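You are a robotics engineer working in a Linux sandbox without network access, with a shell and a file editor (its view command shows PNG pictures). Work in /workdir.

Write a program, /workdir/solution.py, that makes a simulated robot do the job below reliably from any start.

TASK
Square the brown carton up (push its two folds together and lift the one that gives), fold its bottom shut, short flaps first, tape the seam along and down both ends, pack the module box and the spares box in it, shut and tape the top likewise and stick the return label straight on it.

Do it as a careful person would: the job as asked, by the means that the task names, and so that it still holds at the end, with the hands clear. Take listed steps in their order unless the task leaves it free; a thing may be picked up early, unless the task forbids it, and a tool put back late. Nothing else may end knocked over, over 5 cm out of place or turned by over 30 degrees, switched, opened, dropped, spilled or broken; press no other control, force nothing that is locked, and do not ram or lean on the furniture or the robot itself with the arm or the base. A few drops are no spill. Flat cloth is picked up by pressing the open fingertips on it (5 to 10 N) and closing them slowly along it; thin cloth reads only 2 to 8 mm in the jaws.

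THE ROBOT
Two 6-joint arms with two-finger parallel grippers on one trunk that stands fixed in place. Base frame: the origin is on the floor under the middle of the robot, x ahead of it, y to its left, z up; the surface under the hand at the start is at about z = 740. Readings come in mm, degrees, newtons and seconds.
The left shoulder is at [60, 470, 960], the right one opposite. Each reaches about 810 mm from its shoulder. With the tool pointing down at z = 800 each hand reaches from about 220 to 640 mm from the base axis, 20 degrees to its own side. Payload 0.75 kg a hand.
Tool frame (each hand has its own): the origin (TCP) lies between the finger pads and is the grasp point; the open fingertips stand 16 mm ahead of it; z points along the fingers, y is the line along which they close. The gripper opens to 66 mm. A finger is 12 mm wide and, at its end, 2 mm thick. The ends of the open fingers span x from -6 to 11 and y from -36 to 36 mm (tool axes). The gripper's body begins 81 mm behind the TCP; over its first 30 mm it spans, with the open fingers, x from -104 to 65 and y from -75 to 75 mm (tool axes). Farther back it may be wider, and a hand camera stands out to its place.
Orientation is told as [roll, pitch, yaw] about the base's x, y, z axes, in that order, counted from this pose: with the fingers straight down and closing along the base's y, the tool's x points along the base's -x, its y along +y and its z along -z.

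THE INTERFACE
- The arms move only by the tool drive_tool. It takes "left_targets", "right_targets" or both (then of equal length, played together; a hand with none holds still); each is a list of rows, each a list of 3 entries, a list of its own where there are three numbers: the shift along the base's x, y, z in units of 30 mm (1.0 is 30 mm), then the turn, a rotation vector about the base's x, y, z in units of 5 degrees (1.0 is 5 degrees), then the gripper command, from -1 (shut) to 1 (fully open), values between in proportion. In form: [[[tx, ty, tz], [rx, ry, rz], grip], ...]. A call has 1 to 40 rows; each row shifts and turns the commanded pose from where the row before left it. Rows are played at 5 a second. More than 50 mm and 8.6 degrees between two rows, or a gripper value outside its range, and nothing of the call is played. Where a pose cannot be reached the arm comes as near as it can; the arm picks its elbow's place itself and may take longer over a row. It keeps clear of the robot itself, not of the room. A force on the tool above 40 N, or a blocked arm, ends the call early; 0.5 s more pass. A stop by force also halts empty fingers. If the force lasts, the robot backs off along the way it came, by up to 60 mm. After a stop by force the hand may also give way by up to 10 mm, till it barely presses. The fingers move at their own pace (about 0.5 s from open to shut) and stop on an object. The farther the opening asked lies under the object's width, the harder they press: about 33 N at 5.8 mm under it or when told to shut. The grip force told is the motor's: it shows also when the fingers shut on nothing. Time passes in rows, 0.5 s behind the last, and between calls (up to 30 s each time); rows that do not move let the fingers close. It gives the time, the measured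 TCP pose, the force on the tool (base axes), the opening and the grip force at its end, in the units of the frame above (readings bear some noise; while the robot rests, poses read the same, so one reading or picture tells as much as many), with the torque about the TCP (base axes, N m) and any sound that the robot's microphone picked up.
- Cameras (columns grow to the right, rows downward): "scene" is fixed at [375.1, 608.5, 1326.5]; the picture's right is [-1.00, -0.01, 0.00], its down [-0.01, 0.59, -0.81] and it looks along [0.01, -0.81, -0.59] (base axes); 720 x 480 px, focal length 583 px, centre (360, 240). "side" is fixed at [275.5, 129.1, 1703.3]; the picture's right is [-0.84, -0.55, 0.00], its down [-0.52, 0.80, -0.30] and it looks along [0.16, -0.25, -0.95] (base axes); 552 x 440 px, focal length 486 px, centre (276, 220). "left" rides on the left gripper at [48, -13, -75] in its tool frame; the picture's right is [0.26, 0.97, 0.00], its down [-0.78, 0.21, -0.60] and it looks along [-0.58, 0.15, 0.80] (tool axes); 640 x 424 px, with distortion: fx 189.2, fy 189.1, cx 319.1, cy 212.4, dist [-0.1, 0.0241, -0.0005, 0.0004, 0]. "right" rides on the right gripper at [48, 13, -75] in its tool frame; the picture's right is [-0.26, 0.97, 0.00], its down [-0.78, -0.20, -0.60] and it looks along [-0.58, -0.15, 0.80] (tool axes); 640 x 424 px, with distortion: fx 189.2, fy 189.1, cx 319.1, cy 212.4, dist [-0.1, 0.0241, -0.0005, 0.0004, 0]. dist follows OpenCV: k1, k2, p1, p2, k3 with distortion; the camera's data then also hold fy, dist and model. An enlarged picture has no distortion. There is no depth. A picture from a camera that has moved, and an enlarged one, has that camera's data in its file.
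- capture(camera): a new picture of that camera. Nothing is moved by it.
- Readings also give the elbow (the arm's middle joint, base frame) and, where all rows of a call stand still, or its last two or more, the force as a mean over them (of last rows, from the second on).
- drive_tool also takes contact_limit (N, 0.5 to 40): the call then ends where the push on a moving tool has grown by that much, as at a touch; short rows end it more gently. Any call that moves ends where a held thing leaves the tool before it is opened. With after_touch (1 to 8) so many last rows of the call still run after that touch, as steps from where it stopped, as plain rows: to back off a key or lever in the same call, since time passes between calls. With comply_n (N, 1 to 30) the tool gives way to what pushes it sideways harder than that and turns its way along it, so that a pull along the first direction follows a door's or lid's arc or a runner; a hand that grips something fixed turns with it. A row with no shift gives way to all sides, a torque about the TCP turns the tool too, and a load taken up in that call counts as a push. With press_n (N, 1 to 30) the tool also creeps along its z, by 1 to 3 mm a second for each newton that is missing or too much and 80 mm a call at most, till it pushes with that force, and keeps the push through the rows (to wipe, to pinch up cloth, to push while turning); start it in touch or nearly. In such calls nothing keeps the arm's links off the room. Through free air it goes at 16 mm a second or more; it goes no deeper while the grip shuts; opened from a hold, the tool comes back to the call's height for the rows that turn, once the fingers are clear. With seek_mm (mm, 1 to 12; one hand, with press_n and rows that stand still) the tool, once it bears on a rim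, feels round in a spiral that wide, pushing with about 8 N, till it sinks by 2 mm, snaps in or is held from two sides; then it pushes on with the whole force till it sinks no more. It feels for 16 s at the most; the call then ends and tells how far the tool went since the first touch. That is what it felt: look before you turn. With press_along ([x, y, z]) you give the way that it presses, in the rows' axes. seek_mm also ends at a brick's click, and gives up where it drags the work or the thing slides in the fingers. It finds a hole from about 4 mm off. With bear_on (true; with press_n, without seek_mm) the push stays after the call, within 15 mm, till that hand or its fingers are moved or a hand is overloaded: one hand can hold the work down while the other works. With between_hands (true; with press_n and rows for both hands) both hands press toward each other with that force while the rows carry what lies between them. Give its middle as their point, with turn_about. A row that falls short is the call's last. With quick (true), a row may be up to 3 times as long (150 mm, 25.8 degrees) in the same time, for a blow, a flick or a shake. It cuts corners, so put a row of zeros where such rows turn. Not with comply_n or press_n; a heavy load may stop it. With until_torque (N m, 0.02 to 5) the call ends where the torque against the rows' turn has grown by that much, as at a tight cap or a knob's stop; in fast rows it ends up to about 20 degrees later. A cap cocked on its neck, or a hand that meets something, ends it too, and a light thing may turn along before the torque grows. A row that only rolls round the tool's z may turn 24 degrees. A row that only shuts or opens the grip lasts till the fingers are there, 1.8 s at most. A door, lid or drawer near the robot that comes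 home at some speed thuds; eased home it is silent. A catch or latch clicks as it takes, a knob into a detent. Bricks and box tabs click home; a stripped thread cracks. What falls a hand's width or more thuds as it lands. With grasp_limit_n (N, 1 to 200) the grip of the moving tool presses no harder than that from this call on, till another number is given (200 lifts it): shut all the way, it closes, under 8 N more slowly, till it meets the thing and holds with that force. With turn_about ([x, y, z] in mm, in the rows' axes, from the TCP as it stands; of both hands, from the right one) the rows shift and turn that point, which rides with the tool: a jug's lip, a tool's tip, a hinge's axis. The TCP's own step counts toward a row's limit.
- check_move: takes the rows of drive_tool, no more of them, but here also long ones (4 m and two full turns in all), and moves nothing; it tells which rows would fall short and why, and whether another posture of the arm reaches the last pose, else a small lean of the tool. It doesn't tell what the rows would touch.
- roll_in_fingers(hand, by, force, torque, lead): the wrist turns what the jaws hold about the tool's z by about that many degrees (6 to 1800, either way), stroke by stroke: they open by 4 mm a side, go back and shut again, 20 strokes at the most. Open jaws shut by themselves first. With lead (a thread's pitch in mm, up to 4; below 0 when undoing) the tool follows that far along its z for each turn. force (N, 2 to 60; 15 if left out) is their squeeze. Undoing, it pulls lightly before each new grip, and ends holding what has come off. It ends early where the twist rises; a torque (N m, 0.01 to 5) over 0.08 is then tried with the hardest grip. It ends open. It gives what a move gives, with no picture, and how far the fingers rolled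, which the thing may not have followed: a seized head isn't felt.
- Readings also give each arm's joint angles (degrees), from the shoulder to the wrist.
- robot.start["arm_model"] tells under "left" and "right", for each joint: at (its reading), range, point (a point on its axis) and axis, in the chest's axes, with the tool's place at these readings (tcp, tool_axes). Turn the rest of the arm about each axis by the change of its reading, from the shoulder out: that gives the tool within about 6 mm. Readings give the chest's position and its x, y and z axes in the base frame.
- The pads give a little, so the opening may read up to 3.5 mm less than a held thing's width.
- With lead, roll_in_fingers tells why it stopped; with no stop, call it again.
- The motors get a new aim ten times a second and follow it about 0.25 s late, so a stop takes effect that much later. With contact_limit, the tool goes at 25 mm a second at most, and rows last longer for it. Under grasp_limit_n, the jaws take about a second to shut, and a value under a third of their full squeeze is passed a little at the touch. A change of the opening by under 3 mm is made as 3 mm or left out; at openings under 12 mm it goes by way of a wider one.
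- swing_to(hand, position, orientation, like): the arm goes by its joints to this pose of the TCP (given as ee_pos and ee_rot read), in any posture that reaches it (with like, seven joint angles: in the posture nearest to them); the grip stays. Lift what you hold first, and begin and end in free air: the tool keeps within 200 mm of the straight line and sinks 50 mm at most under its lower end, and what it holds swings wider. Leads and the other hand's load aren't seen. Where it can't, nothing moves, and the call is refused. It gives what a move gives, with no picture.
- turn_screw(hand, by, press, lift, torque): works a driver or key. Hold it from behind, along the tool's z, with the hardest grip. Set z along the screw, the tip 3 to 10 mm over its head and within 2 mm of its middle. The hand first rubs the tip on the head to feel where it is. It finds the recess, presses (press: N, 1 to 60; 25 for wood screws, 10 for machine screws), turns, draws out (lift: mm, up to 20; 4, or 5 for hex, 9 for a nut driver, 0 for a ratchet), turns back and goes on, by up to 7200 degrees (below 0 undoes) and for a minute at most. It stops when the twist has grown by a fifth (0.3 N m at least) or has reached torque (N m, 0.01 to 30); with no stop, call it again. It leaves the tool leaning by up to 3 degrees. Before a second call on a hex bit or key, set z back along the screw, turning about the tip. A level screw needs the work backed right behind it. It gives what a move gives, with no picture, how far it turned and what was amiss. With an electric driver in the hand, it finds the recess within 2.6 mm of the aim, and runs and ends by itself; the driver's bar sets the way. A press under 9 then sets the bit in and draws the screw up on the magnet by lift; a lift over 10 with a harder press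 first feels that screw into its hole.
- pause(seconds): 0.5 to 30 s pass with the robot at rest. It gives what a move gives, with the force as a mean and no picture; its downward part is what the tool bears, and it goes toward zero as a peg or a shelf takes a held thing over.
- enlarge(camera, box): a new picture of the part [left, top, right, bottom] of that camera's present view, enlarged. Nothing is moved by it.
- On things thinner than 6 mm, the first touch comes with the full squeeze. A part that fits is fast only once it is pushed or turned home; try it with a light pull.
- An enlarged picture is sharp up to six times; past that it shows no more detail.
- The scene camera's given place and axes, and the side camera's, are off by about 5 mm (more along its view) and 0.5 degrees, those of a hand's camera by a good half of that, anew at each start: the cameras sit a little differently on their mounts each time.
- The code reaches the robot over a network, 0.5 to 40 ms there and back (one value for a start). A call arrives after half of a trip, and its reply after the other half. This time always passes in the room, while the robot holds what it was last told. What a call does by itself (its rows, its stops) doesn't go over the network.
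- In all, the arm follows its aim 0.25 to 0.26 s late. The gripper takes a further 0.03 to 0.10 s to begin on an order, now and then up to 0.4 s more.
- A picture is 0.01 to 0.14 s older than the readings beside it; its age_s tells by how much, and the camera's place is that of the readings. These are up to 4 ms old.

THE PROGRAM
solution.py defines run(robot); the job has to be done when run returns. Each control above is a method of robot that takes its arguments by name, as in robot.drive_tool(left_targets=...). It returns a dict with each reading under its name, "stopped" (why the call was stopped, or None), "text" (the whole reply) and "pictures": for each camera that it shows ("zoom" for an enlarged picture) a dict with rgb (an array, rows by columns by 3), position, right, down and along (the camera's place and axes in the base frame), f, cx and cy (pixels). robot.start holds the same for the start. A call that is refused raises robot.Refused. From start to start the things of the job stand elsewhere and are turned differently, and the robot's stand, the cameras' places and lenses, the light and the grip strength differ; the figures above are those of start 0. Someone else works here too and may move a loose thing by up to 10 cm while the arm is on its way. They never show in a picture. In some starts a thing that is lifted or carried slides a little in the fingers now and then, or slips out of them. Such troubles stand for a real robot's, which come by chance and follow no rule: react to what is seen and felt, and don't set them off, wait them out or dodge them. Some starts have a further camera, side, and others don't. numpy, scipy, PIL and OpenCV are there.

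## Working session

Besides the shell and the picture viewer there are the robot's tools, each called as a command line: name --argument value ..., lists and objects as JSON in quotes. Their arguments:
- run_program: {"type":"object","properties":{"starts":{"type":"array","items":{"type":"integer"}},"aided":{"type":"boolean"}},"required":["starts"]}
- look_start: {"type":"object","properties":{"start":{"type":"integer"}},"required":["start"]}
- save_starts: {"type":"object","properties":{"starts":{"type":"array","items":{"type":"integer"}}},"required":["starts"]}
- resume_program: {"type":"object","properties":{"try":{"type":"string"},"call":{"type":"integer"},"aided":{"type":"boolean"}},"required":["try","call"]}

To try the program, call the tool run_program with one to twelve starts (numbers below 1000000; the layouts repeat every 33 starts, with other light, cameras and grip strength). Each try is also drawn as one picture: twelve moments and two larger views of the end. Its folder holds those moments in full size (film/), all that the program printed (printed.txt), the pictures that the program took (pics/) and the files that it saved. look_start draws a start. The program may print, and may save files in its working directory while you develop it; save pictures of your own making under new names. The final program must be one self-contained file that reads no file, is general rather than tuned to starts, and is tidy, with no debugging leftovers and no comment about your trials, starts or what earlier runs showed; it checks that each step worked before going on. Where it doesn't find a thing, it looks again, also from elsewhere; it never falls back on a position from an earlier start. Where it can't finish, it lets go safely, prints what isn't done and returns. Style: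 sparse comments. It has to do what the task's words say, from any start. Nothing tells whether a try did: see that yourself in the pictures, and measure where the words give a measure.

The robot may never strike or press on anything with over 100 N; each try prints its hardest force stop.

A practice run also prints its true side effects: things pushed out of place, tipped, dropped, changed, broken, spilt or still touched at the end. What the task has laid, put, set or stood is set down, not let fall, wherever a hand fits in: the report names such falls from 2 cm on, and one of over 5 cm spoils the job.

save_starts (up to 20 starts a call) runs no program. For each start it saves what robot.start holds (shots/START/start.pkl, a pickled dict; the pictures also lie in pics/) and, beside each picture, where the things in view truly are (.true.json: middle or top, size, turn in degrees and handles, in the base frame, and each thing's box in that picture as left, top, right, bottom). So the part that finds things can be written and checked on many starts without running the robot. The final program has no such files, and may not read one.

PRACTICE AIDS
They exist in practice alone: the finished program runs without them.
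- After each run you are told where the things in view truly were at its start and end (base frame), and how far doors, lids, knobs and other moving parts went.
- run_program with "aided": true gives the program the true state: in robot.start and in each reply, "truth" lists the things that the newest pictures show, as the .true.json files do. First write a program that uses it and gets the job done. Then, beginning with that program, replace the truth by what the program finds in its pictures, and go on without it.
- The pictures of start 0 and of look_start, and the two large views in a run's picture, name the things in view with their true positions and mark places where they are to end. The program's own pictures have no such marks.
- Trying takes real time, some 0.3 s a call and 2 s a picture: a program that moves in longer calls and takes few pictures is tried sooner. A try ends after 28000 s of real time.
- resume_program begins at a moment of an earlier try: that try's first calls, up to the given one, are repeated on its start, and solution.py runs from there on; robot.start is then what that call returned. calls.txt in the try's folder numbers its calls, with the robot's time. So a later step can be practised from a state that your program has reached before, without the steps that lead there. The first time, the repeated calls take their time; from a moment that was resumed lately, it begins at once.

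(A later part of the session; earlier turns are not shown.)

View /tmp/o.png

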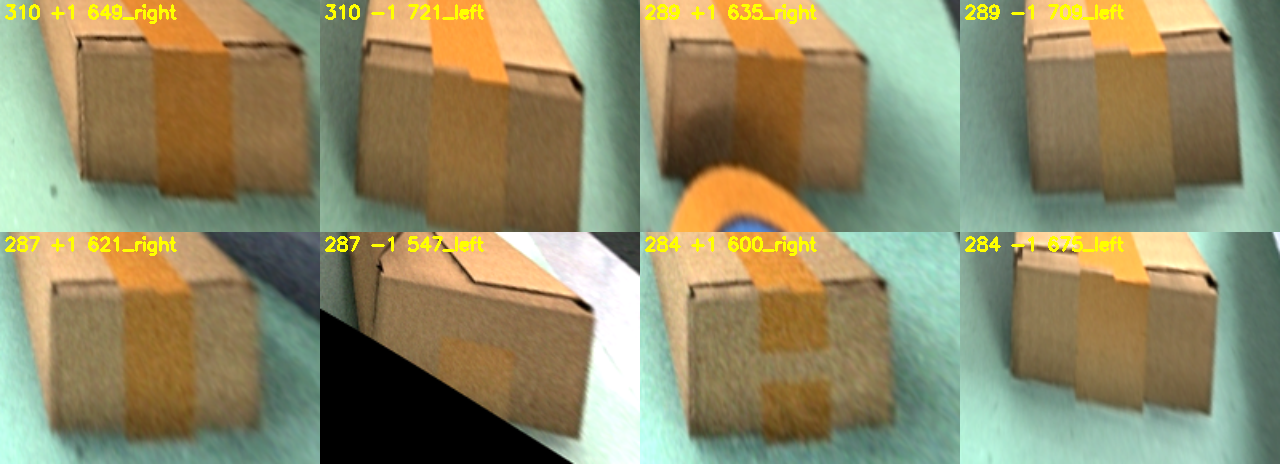

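run_program --starts '[290,291,292,293,294,296,297,298,299,300]'

```text
start 290: the program ran to its end; ended at 1239 s after 691 calls; force stops 0; side effects: none; picture: runs/169_start290/film.png
truly, at the start (base frame, mm): brown carton middle [537.0, -128.0, 742.0], turned -123.0 degrees; module box middle [358.0, 41.0, 755.0], turned -117.0 degrees; brown carton inside top [502.0, -105.0, 813.0], turned -123.0 degrees; spares box middle [475.0, 100.0, 756.0], turned -109.0 degrees; return label middle [589.0, 100.0, 815.0], turned -88.0 degrees; brown carton back bottom flap middle [390.0, -200.0, 751.0], turned to 0.0 degrees (shut 90.0, open 0.0); brown carton right bottom flap middle [377.0, -227.0, 744.0], turned to -0.0 degrees (shut 90.0, open 0.0); brown carton back wall middle [461.0, -245.0, 751.0], turned to 178.0 degrees (shut 90.0, open 0.0); brown carton right wall middle [444.0, -271.0, 744.0], turned to 2.0 degrees (shut 90.0, open 0.0); brown carton front bottom flap middle [467.0, -82.0, 742.0], turned to 0.0 degrees (shut 90.0, open 0.0); brown carton left bottom flap middle [486.0, -59.0, 748.0], turned to 0.0 degrees (shut 90.0, open 0.0); brown carton back top flap middle [531.0, -291.0, 751.0], turned to 0.0 degrees (shut 90.0, open 0.0); brown carton right top flap middle [511.0, -314.0, 744.0], turned to -0.0 degrees (shut 90.0, open 0.0); brown carton left wall middle [553.0, -103.0, 748.0], turned to 2.0 degrees (shut 90.0, open 0.0); brown carton front top flap middle [607.0, -174.0, 742.0], turned to 0.0 degrees (shut 90.0, open 0.0); brown carton left top flap middle [620.0, -146.0, 748.0], turned to 0.0 degrees (shut 90.0, open 0.0)
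truly, at the end (base frame, mm): brown carton middle [482.0, -124.0, 790.0], turned -48.0 degrees; module box middle [428.0, -174.0, 762.0], turned -48.0 degrees; brown carton inside top [429.0, -172.0, 748.0], turned -48.0 degrees; spares box middle [425.0, -172.0, 793.0], turned -48.0 degrees; return label middle [406.0, -188.0, 840.0], turned -137.0 degrees; brown carton left top flap middle [382.0, -123.0, 834.0], turned to 89.9 degrees (shut 90.0, open 0.0); brown carton back top flap middle [399.0, -194.0, 838.0], turned to 90.2 degrees (shut 90.0, open 0.0); brown carton front top flap middle [455.0, -148.0, 838.0], turned to 90.2 degrees (shut 90.0, open 0.0); brown carton left wall middle [359.0, -96.0, 790.0], turned to 91.4 degrees (shut 90.0, open 0.0); brown carton back wall middle [373.0, -218.0, 790.0], turned to 88.6 degrees (shut 90.0, open 0.0); brown carton right top flap middle [473.0, -219.0, 834.0], turned to 89.9 degrees (shut 90.0, open 0.0); brown carton left bottom flap middle [382.0, -123.0, 745.0], turned to 89.7 degrees (shut 90.0, open 0.0); brown carton right wall middle [496.0, -246.0, 790.0], turned to 91.4 degrees (shut 90.0, open 0.0); brown carton back bottom flap middle [399.0, -194.0, 742.0], turned to 90.0 degrees (shut 90.0, open 0.0); brown carton front bottom flap middle [455.0, -148.0, 742.0], turned to 90.0 degrees (shut 90.0, open 0.0); label feeder middle [622.0, 101.0, 777.0], turned -88.0 degrees
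truly, parts that move: brown carton back bottom flap turns from 90 (shut) to 0 (open) degrees: 0 at the start, -0.9 to 90.4 on the way, 90 at the end; brown carton right bottom flap turns from 90 (shut) to 0 (open) degrees: -0 at the start, -0 to 110.3 on the way, 89.7 at the end; brown carton back wall turns from 90 (shut) to 0 (open) degrees: 178 at the start, 45 to 178 on the way, 88.6 at the end; brown carton right wall turns from 90 (shut) to 0 (open) degrees: 2 at the start, 2 to 135 on the way, 91.4 at the end; brown carton front bottom flap turns from 90 (shut) to 0 (open) degrees: 0 at the start, -1.5 to 90.4 on the way, 90 at the end; brown carton left bottom flap turns from 90 (shut) to 0 (open) degrees: 0 at the start, 0 to 107.7 on the way, 89.7 at the end; brown carton back top flap turns from 90 (shut) to 0 (open) degrees: 0 at the start, -58.5 to 90.4 on the way, 90.2 at the end; brown carton right top flap turns from 90 (shut) to 0 (open) degrees: -0 at the start, -0 to 105.9 on the way, 89.9 at the end

start 291: the program ran to its end; ended at 1153 s after 634 calls; force stops 0; side effects: none; picture: runs/169_start291/film.png
truly, at the start (base frame, mm): module box middle [327.0, 28.0, 755.0], turned 8.0 degrees; brown carton inside top [399.0, -145.0, 813.0], turned -88.0 degrees; spares box middle [320.0, 146.0, 756.0], turned 29.0 degrees; return label middle [486.0, 153.0, 815.0], turned -98.0 degrees; brown carton left bottom flap middle [360.0, -116.0, 748.0], turned to 0.0 degrees (shut 90.0, open 0.0); brown carton front bottom flap middle [357.0, -147.0, 742.0], turned to 0.0 degrees (shut 90.0, open 0.0); brown carton back bottom flap middle [362.0, -286.0, 751.0], turned to 0.0 degrees (shut 90.0, open 0.0); brown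 carton left wall middle [440.0, -114.0, 748.0], turned to 2.0 degrees (shut 90.0, open 0.0); brown carton right bottom flap middle [366.0, -316.0, 744.0], turned to -0.0 degrees (shut 90.0, open 0.0); brown carton back wall middle [445.0, -284.0, 751.0], turned to 178.0 degrees (shut 90.0, open 0.0); label feeder middle [518.0, 148.0, 777.0], turned -98.0 degrees; brown carton left top flap middle [520.0, -112.0, 748.0], turned to 0.0 degrees (shut 90.0, open 0.0); brown carton front top flap middle [525.0, -142.0, 742.0], turned to 0.0 degrees (shut 90.0, open 0.0); brown carton back top flap middle [529.0, -281.0, 751.0], turned to 0.0 degrees (shut 90.0, open 0.0); brown carton right top flap middle [526.0, -312.0, 744.0], turned to -0.0 degrees (shut 90.0, open 0.0); power socket middle [325.0, 360.0, 749.0], turned 3.0 degrees
truly, at the end (base frame, mm): brown carton middle [432.0, -119.0, 790.0], turned -46.0 degrees; module box middle [377.0, -169.0, 762.0], turned 132.0 degrees; brown carton inside top [380.0, -168.0, 748.0], turned -46.0 degrees; spares box middle [376.0, -169.0, 793.0], turned -48.0 degrees; return label middle [354.0, -186.0, 840.0], turned -138.0 degrees; brown carton left top flap middle [332.0, -119.0, 834.0], turned to 89.9 degrees (shut 90.0, open 0.0); brown carton back top flap middle [351.0, -190.0, 838.0], turned to 90.2 degrees (shut 90.0, open 0.0); brown carton front top flap middle [406.0, -143.0, 838.0], turned to 90.2 degrees (shut 90.0, open 0.0); brown carton left wall middle [308.0, -93.0, 790.0], turned to 91.5 degrees (shut 90.0, open 0.0); brown carton back wall middle [325.0, -215.0, 790.0], turned to 88.5 degrees (shut 90.0, open 0.0); brown carton right top flap middle [425.0, -214.0, 834.0], turned to 89.9 degrees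 (shut 90.0, open 0.0); brown carton left bottom flap middle [332.0, -119.0, 745.0], turned to 89.7 degrees (shut 90.0, open 0.0); brown carton right wall middle [449.0, -241.0, 790.0], turned to 91.5 degrees (shut 90.0, open 0.0); brown carton back bottom flap middle [351.0, -190.0, 742.0], turned to 90.0 degrees (shut 90.0, open 0.0); brown carton front bottom flap middle [406.0, -143.0, 742.0], turned to 90.0 degrees (shut 90.0, open 0.0); brown carton right bottom flap middle [425.0, -214.0, 745.0], turned to 89.7 degrees (shut 90.0, open 0.0)
truly, parts that move: brown carton left bottom flap turns from 90 (shut) to 0 (open) degrees: 0 at the start, 0 to 108.9 on the way, 89.7 at the end; brown carton front bottom flap turns from 90 (shut) to 0 (open) degrees: 0 at the start, 0 to 90.4 on the way, 90 at the end; brown carton back bottom flap turns from 90 (shut) to 0 (open) degrees: 0 at the start, 0 to 90.4 on the way, 90 at the end; brown carton left wall turns from 90 (shut) to 0 (open) degrees: 2 at the start, 2 to 135 on the way, 91.5 at the end; brown carton right bottom flap turns from 90 (shut) to 0 (open) degrees: -0 at the start, -0 to 107.6 on the way, 89.7 at the end; brown carton back wall turns from 90 (shut) to 0 (open) degrees: 178 at the start, 45 to 178 on the way, 88.5 at the end; brown carton left top flap turns from 90 (shut) to 0 (open) degrees: 0 at the start, -0.4 to 109.2 on the way, 89.9 at the end; brown carton front top flap turns from 90 (shut) to 0 (open) degrees: 0 at the start, -56.9 to 90.4 on the way, 90.2 at the end

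start 292: the program ran to its end; ended at 1255 s after 690 calls; force stops 0; side effects: none; picture: runs/169_start292/film.png
truly, at the start (base frame, mm): brown carton middle [359.0, -160.0, 742.0], turned -90.0 degrees; module box middle [288.0, 29.0, 755.0], turned 1.0 degrees; brown carton inside top [317.0, -160.0, 813.0], turned -90.0 degrees; spares box middle [296.0, 159.0, 756.0], turned -97.0 degrees; return label middle [446.0, 105.0, 815.0], turned -68.0 degrees; brown carton front top flap middle [443.0, -161.0, 742.0], turned to 0.0 degrees (shut 90.0, open 0.0); brown carton left top flap middle [439.0, -131.0, 748.0], turned to 0.0 degrees (shut 90.0, open 0.0); brown carton left wall middle [359.0, -130.0, 748.0], turned to 2.0 degrees (shut 90.0, open 0.0); label feeder middle [477.0, 117.0, 777.0], turned -68.0 degrees; brown carton back top flap middle [442.0, -301.0, 751.0], turned to 0.0 degrees (shut 90.0, open 0.0); brown carton back wall middle [358.0, -300.0, 751.0], turned to 178.0 degrees (shut 90.0, open 0.0); brown carton left bottom flap middle [279.0, -130.0, 748.0], turned to 0.0 degrees (shut 90.0, open 0.0); brown carton front bottom flap middle [275.0, -160.0, 742.0], turned to 0.0 degrees (shut 90.0, open 0.0); brown carton back bottom flap middle [274.0, -300.0, 751.0], turned to 0.0 degrees (shut 90.0, open 0.0); guide pin middle [390.0, 310.0, 753.0], turned -87.0 degrees; power socket middle [325.0, 310.0, 749.0], turned 3.0 degrees
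truly, at the end (base frame, mm): brown carton middle [426.0, -117.0, 790.0], turned -47.0 degrees; module box middle [372.0, -165.0, 762.0], turned -47.0 degrees; brown carton inside top [373.0, -166.0, 748.0], turned -47.0 degrees; spares box middle [370.0, -164.0, 793.0], turned 133.0 degrees; return label middle [347.0, -183.0, 840.0], turned -137.0 degrees; brown carton left top flap middle [328.0, -118.0, 834.0], turned to 89.9 degrees (shut 90.0, open 0.0); brown carton back top flap middle [346.0, -191.0, 838.0], turned to 90.2 degrees (shut 90.0, open 0.0); brown carton front top flap middle [399.0, -142.0, 838.0], turned to 90.2 degrees (shut 90.0, open 0.0); brown carton left wall middle [304.0, -91.0, 790.0], turned to 89.9 degrees (shut 90.0, open 0.0); brown carton back wall middle [320.0, -215.0, 790.0], turned to 90.1 degrees (shut 90.0, open 0.0); brown carton right top flap middle [418.0, -215.0, 834.0], turned to 89.9 degrees (shut 90.0, open 0.0); brown carton left bottom flap middle [328.0, -118.0, 745.0], turned to 89.7 degrees (shut 90.0, open 0.0); brown carton back bottom flap middle [346.0, -191.0, 742.0], turned to 90.0 degrees (shut 90.0, open 0.0); brown carton front bottom flap middle [399.0, -142.0, 742.0], turned to 90.0 degrees (shut 90.0, open 0.0); label feeder middle [477.0, 117.0, 777.0], turned -68.0 degrees; power socket middle [325.0, 310.0, 749.0], turned 3.0 degrees
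truly, parts that move: brown carton front top flap turns from 90 (shut) to 0 (open) degrees: 0 at the start, -57.7 to 90.4 on the way, 90.2 at the end; brown carton left top flap turns from 90 (shut) to 0 (open) degrees: 0 at the start, -1.4 to 106.1 on the way, 89.9 at the end; brown carton left wall turns from 90 (shut) to 0 (open) degrees: 2 at the start, 2 to 135 on the way, 89.9 at the end; brown carton back top flap turns from 90 (shut) to 0 (open) degrees: 0 at the start, -58.5 to 90.4 on the way, 90.2 at the end; brown carton back wall turns from 90 (shut) to 0 (open) degrees: 178 at the start, 45 to 178 on the way, 90.1 at the end; brown carton left bottom flap turns from 90 (shut) to 0 (open) degrees: 0 at the start, 0 to 109.4 on the way, 89.7 at the end; brown carton front bottom flap turns from 90 (shut) to 0 (open) degrees: 0 at the start, -1.5 to 90.4 on the way, 90 at the end; brown carton back bottom flap turns from 90 (shut) to 0 (open) degrees: 0 at the start, -1.5 to 90.4 on the way, 90 at the end

start 293: the program ran to its end; ended at 1157 s after 641 calls; force stops 0; side effects: none; picture: runs/169_start293/film.png
truly, at the start (base frame, mm): brown carton middle [380.0, -180.0, 742.0], turned -90.0 degrees; module box middle [320.0, -5.0, 755.0], turned 0.0 degrees; brown carton inside top [338.0, -180.0, 813.0], turned -90.0 degrees; spares box middle [328.0, 150.0, 756.0], turned 167.0 degrees; return label middle [483.0, 50.0, 815.0], turned -90.0 degrees; brown carton left wall middle [380.0, -150.0, 748.0], turned to 2.0 degrees (shut 90.0, open 0.0); brown carton back wall middle [380.0, -320.0, 751.0], turned to 178.0 degrees (shut 90.0, open 0.0); brown carton left bottom flap middle [300.0, -150.0, 748.0], turned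 to 0.0 degrees (shut 90.0, open 0.0); brown carton front bottom flap middle [296.0, -180.0, 742.0], turned to 0.0 degrees (shut 90.0, open 0.0); brown carton back bottom flap middle [296.0, -320.0, 751.0], turned to 0.0 degrees (shut 90.0, open 0.0); brown carton left top flap middle [460.0, -150.0, 748.0], turned to 0.0 degrees (shut 90.0, open 0.0); brown carton front top flap middle [464.0, -180.0, 742.0], turned to 0.0 degrees (shut 90.0, open 0.0); brown carton back top flap middle [464.0, -320.0, 751.0], turned to 0.0 degrees (shut 90.0, open 0.0); label feeder middle [516.0, 50.0, 777.0], turned -90.0 degrees; power socket middle [325.0, 310.0, 749.0], turned 3.0 degrees; guide pin middle [390.0, 310.0, 753.0], turned -87.0 degrees
truly, at the end (base frame, mm): brown carton middle [427.0, -116.0, 790.0], turned -48.0 degrees; module box middle [373.0, -165.0, 762.0], turned 132.0 degrees; brown carton inside top [374.0, -164.0, 748.0], turned -48.0 degrees; spares box middle [369.0, -159.0, 793.0], turned 132.0 degrees; return label middle [346.0, -183.0, 840.0], turned -138.0 degrees; brown carton left top flap middle [329.0, -115.0, 834.0], turned to 89.9 degrees (shut 90.0, open 0.0); brown carton back top flap middle [347.0, -188.0, 838.0], turned to 90.2 degrees (shut 90.0, open 0.0); brown carton front top flap middle [400.0, -140.0, 838.0], turned to 90.2 degrees (shut 90.0, open 0.0); brown carton left wall middle [305.0, -89.0, 790.0], turned to 90.1 degrees (shut 90.0, open 0.0); brown carton back wall middle [320.0, -212.0, 790.0], turned to 89.9 degrees (shut 90.0, open 0.0); brown carton right top flap middle [418.0, -213.0, 834.0], turned to 89.9 degrees (shut 90.0, open 0.0); brown carton left bottom flap middle [329.0, -115.0, 745.0], turned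 to 89.7 degrees (shut 90.0, open 0.0); brown carton back bottom flap middle [347.0, -188.0, 742.0], turned to 90.0 degrees (shut 90.0, open 0.0); brown carton front bottom flap middle [400.0, -140.0, 742.0], turned to 90.0 degrees (shut 90.0, open 0.0); label feeder middle [516.0, 50.0, 777.0], turned -90.0 degrees; blue tape gun middle [408.0, -556.0, 769.0], turned 4.0 degrees
truly, parts that move: brown carton left wall turns from 90 (shut) to 0 (open) degrees: 2 at the start, 2 to 135 on the way, 90.1 at the end; brown carton back wall turns from 90 (shut) to 0 (open) degrees: 178 at the start, 45 to 178 on the way, 89.9 at the end; brown carton left bottom flap turns from 90 (shut) to 0 (open) degrees: 0 at the start, 0 to 109.5 on the way, 89.7 at the end; brown carton front bottom flap turns from 90 (shut) to 0 (open) degrees: 0 at the start, -0.1 to 90.4 on the way, 90 at the end; brown carton back bottom flap turns from 90 (shut) to 0 (open) degrees: 0 at the start, 0 to 90.4 on the way, 90 at the end; brown carton left top flap turns from 90 (shut) to 0 (open) degrees: 0 at the start, -1.5 to 106.8 on the way, 89.9 at the end; brown carton front top flap turns from 90 (shut) to 0 (open) degrees: 0 at the start, -56.4 to 90.4 on the way, 90.2 at the end; brown carton back top flap turns from 90 (shut) to 0 (open) degrees: 0 at the start, -58.7 to 90.4 on the way, 90.2 at the end

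start 294: the program ran to its end; ended at 1187 s after 655 calls; force stops 0; side effects: none; picture: runs/169_start294/film.png
truly, at the start (base frame, mm): brown carton middle [378.0, -121.0, 742.0], turned -83.0 degrees; module box middle [338.0, 84.0, 755.0], turned 156.0 degrees; brown carton inside top [336.0, -127.0, 813.0], turned -83.0 degrees; spares box middle [326.0, 211.0, 756.0], turned -77.0 degrees; return label middle [562.0, 155.0, 815.0], turned -88.0 degrees; brown carton back wall middle [395.0, -260.0, 751.0], turned to 178.0 degrees (shut 90.0, open 0.0); brown carton back bottom flap middle [312.0, -271.0, 751.0], turned to 0.0 degrees (shut 90.0, open 0.0); brown carton right wall middle [399.0, -290.0, 744.0], turned to 2.0 degrees (shut 90.0, open 0.0); brown carton right bottom flap middle [319.0, -300.0, 744.0], turned to -0.0 degrees (shut 90.0, open 0.0); brown carton front bottom flap middle [294.0, -132.0, 742.0], turned to 0.0 degrees (shut 90.0, open 0.0); brown carton back top flap middle [478.0, -250.0, 751.0], turned to 0.0 degrees (shut 90.0, open 0.0); brown carton left wall middle [374.0, -91.0, 748.0], turned to 2.0 degrees (shut 90.0, open 0.0); brown carton left bottom flap middle [295.0, -101.0, 748.0], turned to 0.0 degrees (shut 90.0, open 0.0); brown carton right top flap middle [478.0, -280.0, 744.0], turned to -0.0 degrees (shut 90.0, open 0.0); brown carton front top flap middle [461.0, -111.0, 742.0], turned to 0.0 degrees (shut 90.0, open 0.0); brown carton left top flap middle [453.0, -82.0, 748.0], turned to 0.0 degrees (shut 90.0, open 0.0)
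truly, at the end (base frame, mm): brown carton middle [466.0, -117.0, 790.0], turned -46.0 degrees; module box middle [412.0, -166.0, 762.0], turned 133.0 degrees; brown carton inside top [414.0, -167.0, 748.0], turned -46.0 degrees; spares box middle [413.0, -165.0, 793.0], turned -46.0 degrees; return label middle [389.0, -187.0, 840.0], turned -135.0 degrees; brown carton left top flap middle [367.0, -119.0, 834.0], turned to 89.9 degrees (shut 90.0, open 0.0); brown carton back top flap middle [387.0, -191.0, 838.0], turned to 90.2 degrees (shut 90.0, open 0.0); brown carton front top flap middle [440.0, -142.0, 838.0], turned to 90.2 degrees (shut 90.0, open 0.0); brown carton left wall middle [343.0, -93.0, 790.0], turned to 90.5 degrees (shut 90.0, open 0.0); brown carton back wall middle [361.0, -216.0, 790.0], turned to 89.5 degrees (shut 90.0, open 0.0); brown carton right top flap middle [460.0, -214.0, 834.0], turned to 89.9 degrees (shut 90.0, open 0.0); brown carton left bottom flap middle [367.0, -119.0, 745.0], turned to 89.7 degrees (shut 90.0, open 0.0); brown carton right wall middle [484.0, -240.0, 790.0], turned to 90.5 degrees (shut 90.0, open 0.0); brown carton back bottom flap middle [387.0, -191.0, 742.0], turned to 90.0 degrees (shut 90.0, open 0.0); brown carton front bottom flap middle [440.0, -142.0, 742.0], turned to 90.0 degrees (shut 90.0, open 0.0); brown carton right bottom flap middle [460.0, -214.0, 745.0], turned to 89.7 degrees (shut 90.0, open 0.0)
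truly, parts that move: brown carton back wall turns from 90 (shut) to 0 (open) degrees: 178 at the start, 45 to 178 on the way, 89.5 at the end; brown carton back bottom flap turns from 90 (shut) to 0 (open) degrees: 0 at the start, -0.7 to 90.4 on the way, 90 at the end; brown carton right wall turns from 90 (shut) to 0 (open) degrees: 2 at the start, 2 to 135 on the way, 90.5 at the end; brown carton right bottom flap turns from 90 (shut) to 0 (open) degrees: -0 at the start, -0 to 105 on the way, 89.7 at the end; brown carton front bottom flap turns from 90 (shut) to 0 (open) degrees: 0 at the start, 0 to 90.4 on the way, 90 at the end; brown carton back top flap turns from 90 (shut) to 0 (open) degrees: 0 at the start, -58.8 to 90.3 on the way, 90.2 at the end; brown carton left wall turns from 90 (shut) to 0 (open) degrees: 2 at the start, 2 to 135 on the way, 90.5 at the end; brown carton left bottom flap turns from 90 (shut) to 0 (open) degrees: 0 at the start, -0.2 to 109.7 on the way, 89.7 at the end

start 296: the program ran to its end; ended at 1142 s after 641 calls; force stops 0; side effects: none; picture: runs/169_start296/film.png
truly, at the start (base frame, mm): module box middle [328.0, -116.0, 755.0], turned 99.0 degrees; brown carton inside top [466.0, -161.0, 813.0], turned -87.0 degrees; spares box middle [350.0, 109.0, 756.0], turned 145.0 degrees; return label middle [525.0, 88.0, 815.0], turned -96.0 degrees; brown carton front bottom flap middle [424.0, -163.0, 742.0], turned to 0.0 degrees (shut 90.0, open 0.0); brown carton left bottom flap middle [426.0, -133.0, 748.0], turned to 0.0 degrees (shut 90.0, open 0.0); brown carton back bottom flap middle [431.0, -303.0, 751.0], turned to 0.0 degrees (shut 90.0, open 0.0); brown carton right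 bottom flap middle [436.0, -333.0, 744.0], turned to -0.0 degrees (shut 90.0, open 0.0); brown carton left wall middle [506.0, -129.0, 748.0], turned to 2.0 degrees (shut 90.0, open 0.0); brown carton back wall middle [515.0, -299.0, 751.0], turned to 178.0 degrees (shut 90.0, open 0.0); label feeder middle [558.0, 85.0, 777.0], turned -96.0 degrees; brown carton left top flap middle [586.0, -125.0, 748.0], turned to 0.0 degrees (shut 90.0, open 0.0); brown carton front top flap middle [591.0, -155.0, 742.0], turned to 0.0 degrees (shut 90.0, open 0.0); power socket middle [375.0, 310.0, 749.0], turned 3.0 degrees; brown carton back top flap middle [598.0, -295.0, 751.0], turned to 0.0 degrees (shut 90.0, open 0.0); guide pin middle [440.0, 310.0, 753.0], turned -87.0 degrees
truly, at the end (base frame, mm): brown carton middle [466.0, -114.0, 790.0], turned -46.0 degrees; module box middle [411.0, -164.0, 762.0], turned 132.0 degrees; brown carton inside top [414.0, -164.0, 748.0], turned -46.0 degrees; spares box middle [411.0, -165.0, 793.0], turned 132.0 degrees; return label middle [386.0, -185.0, 840.0], turned -137.0 degrees; brown carton left top flap middle [366.0, -116.0, 834.0], turned to 89.9 degrees (shut 90.0, open 0.0); brown carton back top flap middle [386.0, -187.0, 838.0], turned to 90.3 degrees (shut 90.0, open 0.0); brown carton front top flap middle [440.0, -139.0, 838.0], turned to 90.2 degrees (shut 90.0, open 0.0); brown carton left wall middle [342.0, -90.0, 790.0], turned to 91.6 degrees (shut 90.0, open 0.0); brown carton back wall middle [360.0, -211.0, 790.0], turned to 88.4 degrees (shut 90.0, open 0.0); brown carton right top flap middle [460.0, -210.0, 834.0], turned to 89.9 degrees (shut 90.0, open 0.0); brown carton left bottom flap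 middle [366.0, -116.0, 745.0], turned to 89.7 degrees (shut 90.0, open 0.0); brown carton right wall middle [484.0, -236.0, 790.0], turned to 91.6 degrees (shut 90.0, open 0.0); brown carton back bottom flap middle [386.0, -187.0, 742.0], turned to 90.0 degrees (shut 90.0, open 0.0); brown carton front bottom flap middle [440.0, -139.0, 742.0], turned to 90.0 degrees (shut 90.0, open 0.0); brown carton right bottom flap middle [460.0, -210.0, 745.0], turned to 89.7 degrees (shut 90.0, open 0.0)
truly, parts that move: brown carton front bottom flap turns from 90 (shut) to 0 (open) degrees: 0 at the start, -1.5 to 90.4 on the way, 90 at the end; brown carton left bottom flap turns from 90 (shut) to 0 (open) degrees: 0 at the start, 0 to 108.8 on the way, 89.7 at the end; brown carton back bottom flap turns from 90 (shut) to 0 (open) degrees: 0 at the start, -1.5 to 90.4 on the way, 90 at the end; brown carton right bottom flap turns from 90 (shut) to 0 (open) degrees: -0 at the start, -0 to 108.2 on the way, 89.7 at the end; brown carton left wall turns from 90 (shut) to 0 (open) degrees: 2 at the start, 2 to 135 on the way, 91.6 at the end; brown carton back wall turns from 90 (shut) to 0 (open) degrees: 178 at the start, 45 to 178 on the way, 88.4 at the end; brown carton left top flap turns from 90 (shut) to 0 (open) degrees: 0 at the start, 0 to 103.5 on the way, 89.9 at the end; brown carton front top flap turns from 90 (shut) to 0 (open) degrees: 0 at the start, -57 to 90.4 on the way, 90.2 at the end

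start 297: the program ran to its end; ended at 1203 s after 652 calls; force stops 0; side effects: none; picture: runs/169_start297/film.png
truly, at the start (base frame, mm): brown carton middle [447.0, -181.0, 742.0], turned -125.0 degrees; module box middle [360.0, -5.0, 755.0], turned -3.0 degrees; brown carton inside top [413.0, -157.0, 813.0], turned -125.0 degrees; spares box middle [361.0, 160.0, 756.0], turned 100.0 degrees; return label middle [484.0, 142.0, 815.0], turned -106.0 degrees; brown carton back wall middle [366.0, -295.0, 751.0], turned to 178.0 degrees (shut 90.0, open 0.0); brown carton back bottom flap middle [298.0, -247.0, 751.0], turned to 0.0 degrees (shut 90.0, open 0.0); brown carton left wall middle [464.0, -156.0, 748.0], turned to 2.0 degrees (shut 90.0, open 0.0); brown carton front bottom flap middle [379.0, -133.0, 742.0], turned to 0.0 degrees (shut 90.0, open 0.0); brown carton left bottom flap middle [399.0, -110.0, 748.0], turned to 0.0 degrees (shut 90.0, open 0.0); brown carton back top flap middle [435.0, -344.0, 751.0], turned to 0.0 degrees (shut 90.0, open 0.0); brown carton front top flap middle [515.0, -229.0, 742.0], turned to 0.0 degrees (shut 90.0, open 0.0); brown carton left top flap middle [530.0, -203.0, 748.0], turned to 0.0 degrees (shut 90.0, open 0.0); label feeder middle [516.0, 133.0, 777.0], turned -106.0 degrees; blue tape gun middle [438.0, -524.0, 769.0], turned 11.0 degrees; power socket middle [375.0, 310.0, 749.0], turned 3.0 degrees
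truly, at the end (base frame, mm): brown carton middle [465.0, -115.0, 790.0], turned -47.0 degrees; module box middle [408.0, -159.0, 762.0], turned -47.0 degrees; brown carton inside top [413.0, -165.0, 748.0], turned -47.0 degrees; spares box middle [406.0, -160.0, 793.0], turned 134.0 degrees; return label middle [385.0, -184.0, 840.0], turned -137.0 degrees; brown carton left top flap middle [365.0, -116.0, 834.0], turned to 89.9 degrees (shut 90.0, open 0.0); brown carton back top flap middle [384.0, -187.0, 838.0], turned to 90.2 degrees (shut 90.0, open 0.0); brown carton front top flap middle [439.0, -140.0, 838.0], turned to 90.2 degrees (shut 90.0, open 0.0); brown carton left wall middle [341.0, -90.0, 790.0], turned to 91.5 degrees (shut 90.0, open 0.0); brown carton back wall middle [358.0, -211.0, 790.0], turned to 88.5 degrees (shut 90.0, open 0.0); brown carton right top flap middle [458.0, -211.0, 834.0], turned to 89.9 degrees (shut 90.0, open 0.0); brown carton left bottom flap middle [365.0, -116.0, 745.0], turned to 89.7 degrees (shut 90.0, open 0.0); brown carton back bottom flap middle [384.0, -187.0, 742.0], turned to 90.0 degrees (shut 90.0, open 0.0); brown carton front bottom flap middle [439.0, -140.0, 742.0], turned to 90.0 degrees (shut 90.0, open 0.0); label feeder middle [516.0, 133.0, 777.0], turned -106.0 degrees; blue tape gun middle [433.0, -524.0, 769.0], turned 12.0 degrees
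truly, parts that move: brown carton back wall turns from 90 (shut) to 0 (open) degrees: 178 at the start, 45 to 178 on the way, 88.5 at the end; brown carton back bottom flap turns from 90 (shut) to 0 (open) degrees: 0 at the start, 0 to 90.4 on the way, 90 at the end; brown carton left wall turns from 90 (shut) to 0 (open) degrees: 2 at the start, 2 to 135 on the way, 91.5 at the end; brown carton front bottom flap turns from 90 (shut) to 0 (open) degrees: 0 at the start, -0.1 to 90.4 on the way, 90 at the end; brown carton left bottom flap turns from 90 (shut) to 0 (open) degrees: 0 at the start, 0 to 109.5 on the way, 89.7 at the end; brown carton back top flap turns from 90 (shut) to 0 (open) degrees: 0 at the start, -58.9 to 90.4 on the way, 90.2 at the end; brown carton front top flap turns from 90 (shut) to 0 (open) degrees: 0 at the start, -56.9 to 90.4 on the way, 90.2 at the end; brown carton left top flap turns from 90 (shut) to 0 (open) degrees: 0 at the start, 0 to 105.4 on the way, 89.9 at the end

start 298: the program ran to its end; ended at 1151 s after 638 calls; force stops 0; side effects: none; picture: runs/169_start298/film.png
truly, at the start (base frame, mm): brown carton middle [426.0, -99.0, 742.0], turned -57.0 degrees; module box middle [409.0, 139.0, 755.0], turned -25.0 degrees; brown carton inside top [391.0, -122.0, 813.0], turned -57.0 degrees; spares box middle [367.0, 277.0, 756.0], turned 149.0 degrees; return label middle [566.0, 150.0, 815.0], turned -96.0 degrees; brown carton left bottom flap middle [342.0, -117.0, 748.0], turned to 0.0 degrees (shut 90.0, open 0.0); brown carton front bottom flap middle [356.0, -145.0, 742.0], turned to 0.0 degrees (shut 90.0, open 0.0); brown carton left wall middle [409.0, -74.0, 748.0],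 turned to 2.0 degrees (shut 90.0, open 0.0); brown carton back bottom flap middle [433.0, -262.0, 751.0], turned to 0.0 degrees (shut 90.0, open 0.0); brown carton back wall middle [503.0, -216.0, 751.0], turned to 178.0 degrees (shut 90.0, open 0.0); brown carton left top flap middle [476.0, -30.0, 748.0], turned to 0.0 degrees (shut 90.0, open 0.0); brown carton front top flap middle [496.0, -53.0, 742.0], turned to 0.0 degrees (shut 90.0, open 0.0); brown carton back top flap middle [573.0, -169.0, 751.0], turned to 0.0 degrees (shut 90.0, open 0.0); label feeder middle [598.0, 147.0, 777.0], turned -96.0 degrees; power socket middle [425.0, 410.0, 749.0], turned 3.0 degrees; blue tape gun middle [497.0, -465.0, 769.0], turned 0.0 degrees
truly, at the end (base frame, mm): brown carton middle [479.0, -120.0, 790.0], turned -46.0 degrees; module box middle [424.0, -170.0, 762.0], turned -47.0 degrees; brown carton inside top [427.0, -169.0, 748.0], turned -46.0 degrees; spares box middle [424.0, -169.0, 793.0], turned 132.0 degrees; return label middle [403.0, -189.0, 840.0], turned -136.0 degrees; brown carton left top flap middle [380.0, -121.0, 834.0], turned to 89.9 degrees (shut 90.0, open 0.0); brown carton back top flap middle [399.0, -192.0, 838.0], turned to 90.3 degrees (shut 90.0, open 0.0); brown carton front top flap middle [454.0, -144.0, 838.0], turned to 90.2 degrees (shut 90.0, open 0.0); brown carton left wall middle [356.0, -94.0, 790.0], turned to 91.2 degrees (shut 90.0, open 0.0); brown carton back wall middle [373.0, -217.0, 790.0], turned to 88.8 degrees (shut 90.0, open 0.0); brown carton right top flap middle [473.0, -215.0, 834.0], turned to 89.9 degrees (shut 90.0, open 0.0); brown carton left bottom flap middle [380.0, -121.0, 745.0], turned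 to 89.7 degrees (shut 90.0, open 0.0); brown carton right wall middle [496.0, -242.0, 790.0], turned to 91.2 degrees (shut 90.0, open 0.0); brown carton back bottom flap middle [399.0, -192.0, 742.0], turned to 90.0 degrees (shut 90.0, open 0.0); brown carton front bottom flap middle [454.0, -144.0, 742.0], turned to 90.0 degrees (shut 90.0, open 0.0); blue tape gun middle [501.0, -464.0, 769.0], turned 3.0 degrees
truly, parts that move: brown carton left bottom flap turns from 90 (shut) to 0 (open) degrees: 0 at the start, 0 to 106.8 on the way, 89.7 at the end; brown carton front bottom flap turns from 90 (shut) to 0 (open) degrees: 0 at the start, -0.8 to 90.4 on the way, 90 at the end; brown carton left wall turns from 90 (shut) to 0 (open) degrees: 2 at the start, 2 to 135 on the way, 91.2 at the end; brown carton back bottom flap turns from 90 (shut) to 0 (open) degrees: 0 at the start, -0.7 to 90.4 on the way, 90 at the end; brown carton back wall turns from 90 (shut) to 0 (open) degrees: 178 at the start, 45 to 178 on the way, 88.8 at the end; brown carton left top flap turns from 90 (shut) to 0 (open) degrees: 0 at the start, 0 to 109.1 on the way, 89.9 at the end; brown carton front top flap turns from 90 (shut) to 0 (open) degrees: 0 at the start, -56.2 to 90.4 on the way, 90.2 at the end; brown carton back top flap turns from 90 (shut) to 0 (open) degrees: 0 at the start, -58.7 to 90.4 on the way, 90.3 at the end

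start 299: the program ran to its end; ended at 1256 s after 712 calls; force stops 0; side effects: none; picture: runs/169_start299/film.png
truly, at the start (base frame, mm): brown carton middle [378.0, -168.0, 742.0], turned -40.0 degrees; module box middle [423.0, 44.0, 755.0], turned 16.0 degrees; brown carton inside top [351.0, -201.0, 813.0], turned -40.0 degrees; spares box middle [375.0, 216.0, 756.0], turned -129.0 degrees; return label middle [575.0, 125.0, 815.0], turned -97.0 degrees; brown carton left wall middle [355.0, -149.0, 748.0], turned to 2.0 degrees (shut 90.0, open 0.0); brown carton left bottom flap middle [303.0, -211.0, 748.0], turned to 0.0 degrees (shut 90.0, open 0.0); label feeder middle [608.0, 121.0, 777.0], turned -97.0 degrees; power socket middle [375.0, 360.0, 749.0], turned 3.0 degrees; guide pin middle [440.0, 360.0, 753.0], turned -87.0 degrees; brown carton front bottom flap middle [324.0, -233.0, 742.0], turned to 0.0 degrees (shut 90.0, open 0.0); brown carton left top flap middle [406.0, -88.0, 748.0], turned to 0.0 degrees (shut 90.0, open 0.0); guide pin middle [500.0, 360.0, 753.0], turned -95.0 degrees; brown carton front top flap middle [431.0, -104.0, 742.0], turned to 0.0 degrees (shut 90.0, open 0.0); capacitor middle [370.0, 415.0, 753.0], turned -95.0 degrees; magnet foot middle [435.0, 415.0, 750.0], turned -88.0 degrees
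truly, at the end (base frame, mm): brown carton middle [467.0, -115.0, 790.0], turned -46.0 degrees; module box middle [416.0, -163.0, 762.0], turned 132.0 degrees; brown carton inside top [415.0, -164.0, 748.0], turned -46.0 degrees; return label middle [385.0, -186.0, 840.0], turned -137.0 degrees; brown carton left top flap middle [367.0, -115.0, 834.0], turned to 89.9 degrees (shut 90.0, open 0.0); brown carton back top flap middle [386.0, -186.0, 838.0], turned to 90.2 degrees (shut 90.0, open 0.0); brown carton front top flap middle [441.0, -139.0, 838.0], turned to 90.2 degrees (shut 90.0, open 0.0); brown carton back wall middle [360.0, -211.0, 790.0], turned to 88.4 degrees (shut 90.0, open 0.0); brown carton left wall middle [344.0, -89.0, 790.0], turned to 91.6 degrees (shut 90.0, open 0.0); brown carton right top flap middle [460.0, -210.0, 834.0], turned to 89.9 degrees (shut 90.0, open 0.0); brown carton left bottom flap middle [367.0, -115.0, 745.0], turned to 89.7 degrees (shut 90.0, open 0.0); brown carton right wall middle [484.0, -237.0, 790.0], turned to 91.6 degrees (shut 90.0, open 0.0); brown carton back bottom flap middle [386.0, -186.0, 742.0], turned to 90.0 degrees (shut 90.0, open 0.0); brown carton front bottom flap middle [441.0, -139.0, 742.0], turned to 90.0 degrees (shut 90.0, open 0.0); blue tape gun middle [506.0, -480.0, 769.0], turned 24.0 degrees; label feeder middle [608.0, 121.0, 777.0], turned -97.0 degrees
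truly, parts that move: brown carton left wall turns from 90 (shut) to 0 (open) degrees: 2 at the start, 2 to 135 on the way, 91.6 at the end; brown carton left bottom flap turns from 90 (shut) to 0 (open) degrees: 0 at the start, -0.1 to 108.1 on the way, 89.7 at the end; brown carton front bottom flap turns from 90 (shut) to 0 (open) degrees: 0 at the start, 0 to 90.4 on the way, 90 at the end; brown carton left top flap turns from 90 (shut) to 0 (open) degrees: 0 at the start, -1.5 to 99.8 on the way, 89.9 at the end; brown carton front top flap turns from 90 (shut) to 0 (open) degrees: 0 at the start, -55.4 to 90.4 on the way, 90.2 at the end; brown carton back wall turns from 90 (shut) to 0 (open) degrees: 178 at the start, 45 to 178 on the way, 88.4 at the end; brown carton back bottom flap turns from 90 (shut) to 0 (open) degrees: 0 at the start, 0 to 90.4 on the way, 90 at the end; brown carton back top flap turns from 90 (shut) to 0 (open) degrees: 0 at the start, -58.6 to 90.4 on the way, 90.2 at the end
Trouble with squaring the carton up: the fingers do not get down round the module box
Trouble with packing the spares box: the spares box has moved

start 300: the program ran to its end; ended at 1273 s after 671 calls; force stops 0; side effects: none; picture: runs/169_start300/film.png
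truly, at the start (base frame, mm): brown carton middle [384.0, -143.0, 742.0], turned -80.0 degrees; module box middle [240.0, 130.0, 755.0], turned -74.0 degrees; brown carton inside top [342.0, -151.0, 813.0], turned -80.0 degrees; spares box middle [359.0, 167.0, 756.0], turned -24.0 degrees; return label middle [470.0, 93.0, 815.0], turned -104.0 degrees; brown carton back wall middle [409.0, -281.0, 751.0], turned to 178.0 degrees (shut 90.0, open 0.0); brown carton left wall middle [378.0, -114.0, 748.0], turned to 2.0 degrees (shut 90.0, open 0.0); brown carton front top flap middle [466.0, -128.0, 742.0], turned to 0.0 degrees (shut 90.0, open 0.0); brown carton left top flap middle [457.0, -100.0, 748.0], turned to 0.0 degrees (shut 90.0, open 0.0); brown carton back top flap middle [491.0, -266.0, 751.0], turned to 0.0 degrees (shut 90.0, open 0.0); brown carton front bottom flap middle [301.0, -158.0, 742.0], turned to 0.0 degrees (shut 90.0, open 0.0); brown carton left bottom flap middle [300.0, -128.0, 748.0], turned to 0.0 degrees (shut 90.0, open 0.0); brown carton back bottom flap middle [326.0, -296.0, 751.0], turned to 0.0 degrees (shut 90.0, open 0.0); brown carton right wall middle [414.0, -311.0, 744.0], turned to 2.0 degrees (shut 90.0, open 0.0); brown carton right top flap middle [493.0, -296.0, 744.0], turned to -0.0 degrees (shut 90.0, open 0.0); brown carton right bottom flap middle [335.0, -325.0, 744.0], turned to -0.0 degrees (shut 90.0, open 0.0)
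truly, at the end (base frame, mm): brown carton middle [422.0, -120.0, 790.0], turned -46.0 degrees; module box middle [366.0, -167.0, 762.0], turned 133.0 degrees; brown carton inside top [370.0, -169.0, 748.0], turned -46.0 degrees; spares box middle [366.0, -167.0, 793.0], turned -46.0 degrees; return label middle [343.0, -186.0, 840.0], turned -136.0 degrees; brown carton left top flap middle [322.0, -121.0, 834.0], turned to 89.9 degrees (shut 90.0, open 0.0); brown carton back top flap middle [341.0, -192.0, 838.0], turned to 90.2 degrees (shut 90.0, open 0.0); brown carton front top flap middle [396.0, -144.0, 838.0], turned to 90.2 degrees (shut 90.0, open 0.0); brown carton left wall middle [298.0, -94.0, 790.0], turned to 91.4 degrees (shut 90.0, open 0.0); brown carton back wall middle [315.0, -216.0, 790.0], turned to 88.6 degrees (shut 90.0, open 0.0); brown carton right top flap middle [415.0, -215.0, 834.0], turned to 89.9 degrees (shut 90.0, open 0.0); brown carton left bottom flap middle [322.0, -121.0, 745.0], turned to 89.7 degrees (shut 90.0, open 0.0); brown carton right wall middle [439.0, -242.0, 790.0], turned to 91.4 degrees (shut 90.0, open 0.0); brown carton back bottom flap middle [341.0, -192.0, 742.0], turned to 90.0 degrees (shut 90.0, open 0.0); brown carton front bottom flap middle [396.0, -144.0, 742.0], turned to 90.0 degrees (shut 90.0, open 0.0); brown carton right bottom flap middle [415.0, -215.0, 745.0], turned to 89.7 degrees (shut 90.0, open 0.0)
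truly, parts that move: brown carton back wall turns from 90 (shut) to 0 (open) degrees: 178 at the start, 45 to 178 on the way, 88.6 at the end; brown carton left wall turns from 90 (shut) to 0 (open) degrees: 2 at the start, 2 to 135 on the way, 91.4 at the end; brown carton front top flap turns from 90 (shut) to 0 (open) degrees: 0 at the start, -57.5 to 90.4 on the way, 90.2 at the end; brown carton left top flap turns from 90 (shut) to 0 (open) degrees: 0 at the start, 0 to 107.1 on the way, 89.9 at the end; brown carton back top flap turns from 90 (shut) to 0 (open) degrees: 0 at the start, -58.2 to 90.4 on the way, 90.2 at the end; brown carton front bottom flap turns from 90 (shut) to 0 (open) degrees: 0 at the start, 0 to 90.4 on the way, 90 at the end; brown carton left bottom flap turns from 90 (shut) to 0 (open) degrees: 0 at the start, 0 to 109.1 on the way, 89.7 at the end; brown carton back bottom flap turns from 90 (shut) to 0 (open) degrees: 0 at the start, 0 to 90.4 on the way, 90 at the end
Trouble with packing the module box: stopped in row 6 (left hand): the held thing left the tool; the commanded pose is now the measured one
```

```bash
cd /workdir; python3 /tmp/ends2.py 169 "290 429 -172 -48" "291 380 -168 -46" "292 373 -166 -47" "293 374 -164 -48" "294 414 -167 -46" "296 414 -164 -46" "297 413 -165 -47" "298 427 -169 -46" "299 415 -164 -46" "300 370 -169 -46"; cp /tmp/o.png /tmp/o1.png; grep -n "left the tool" runs/169_start300/calls.txt | cut -c1-300
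```

```text
(no output)
```

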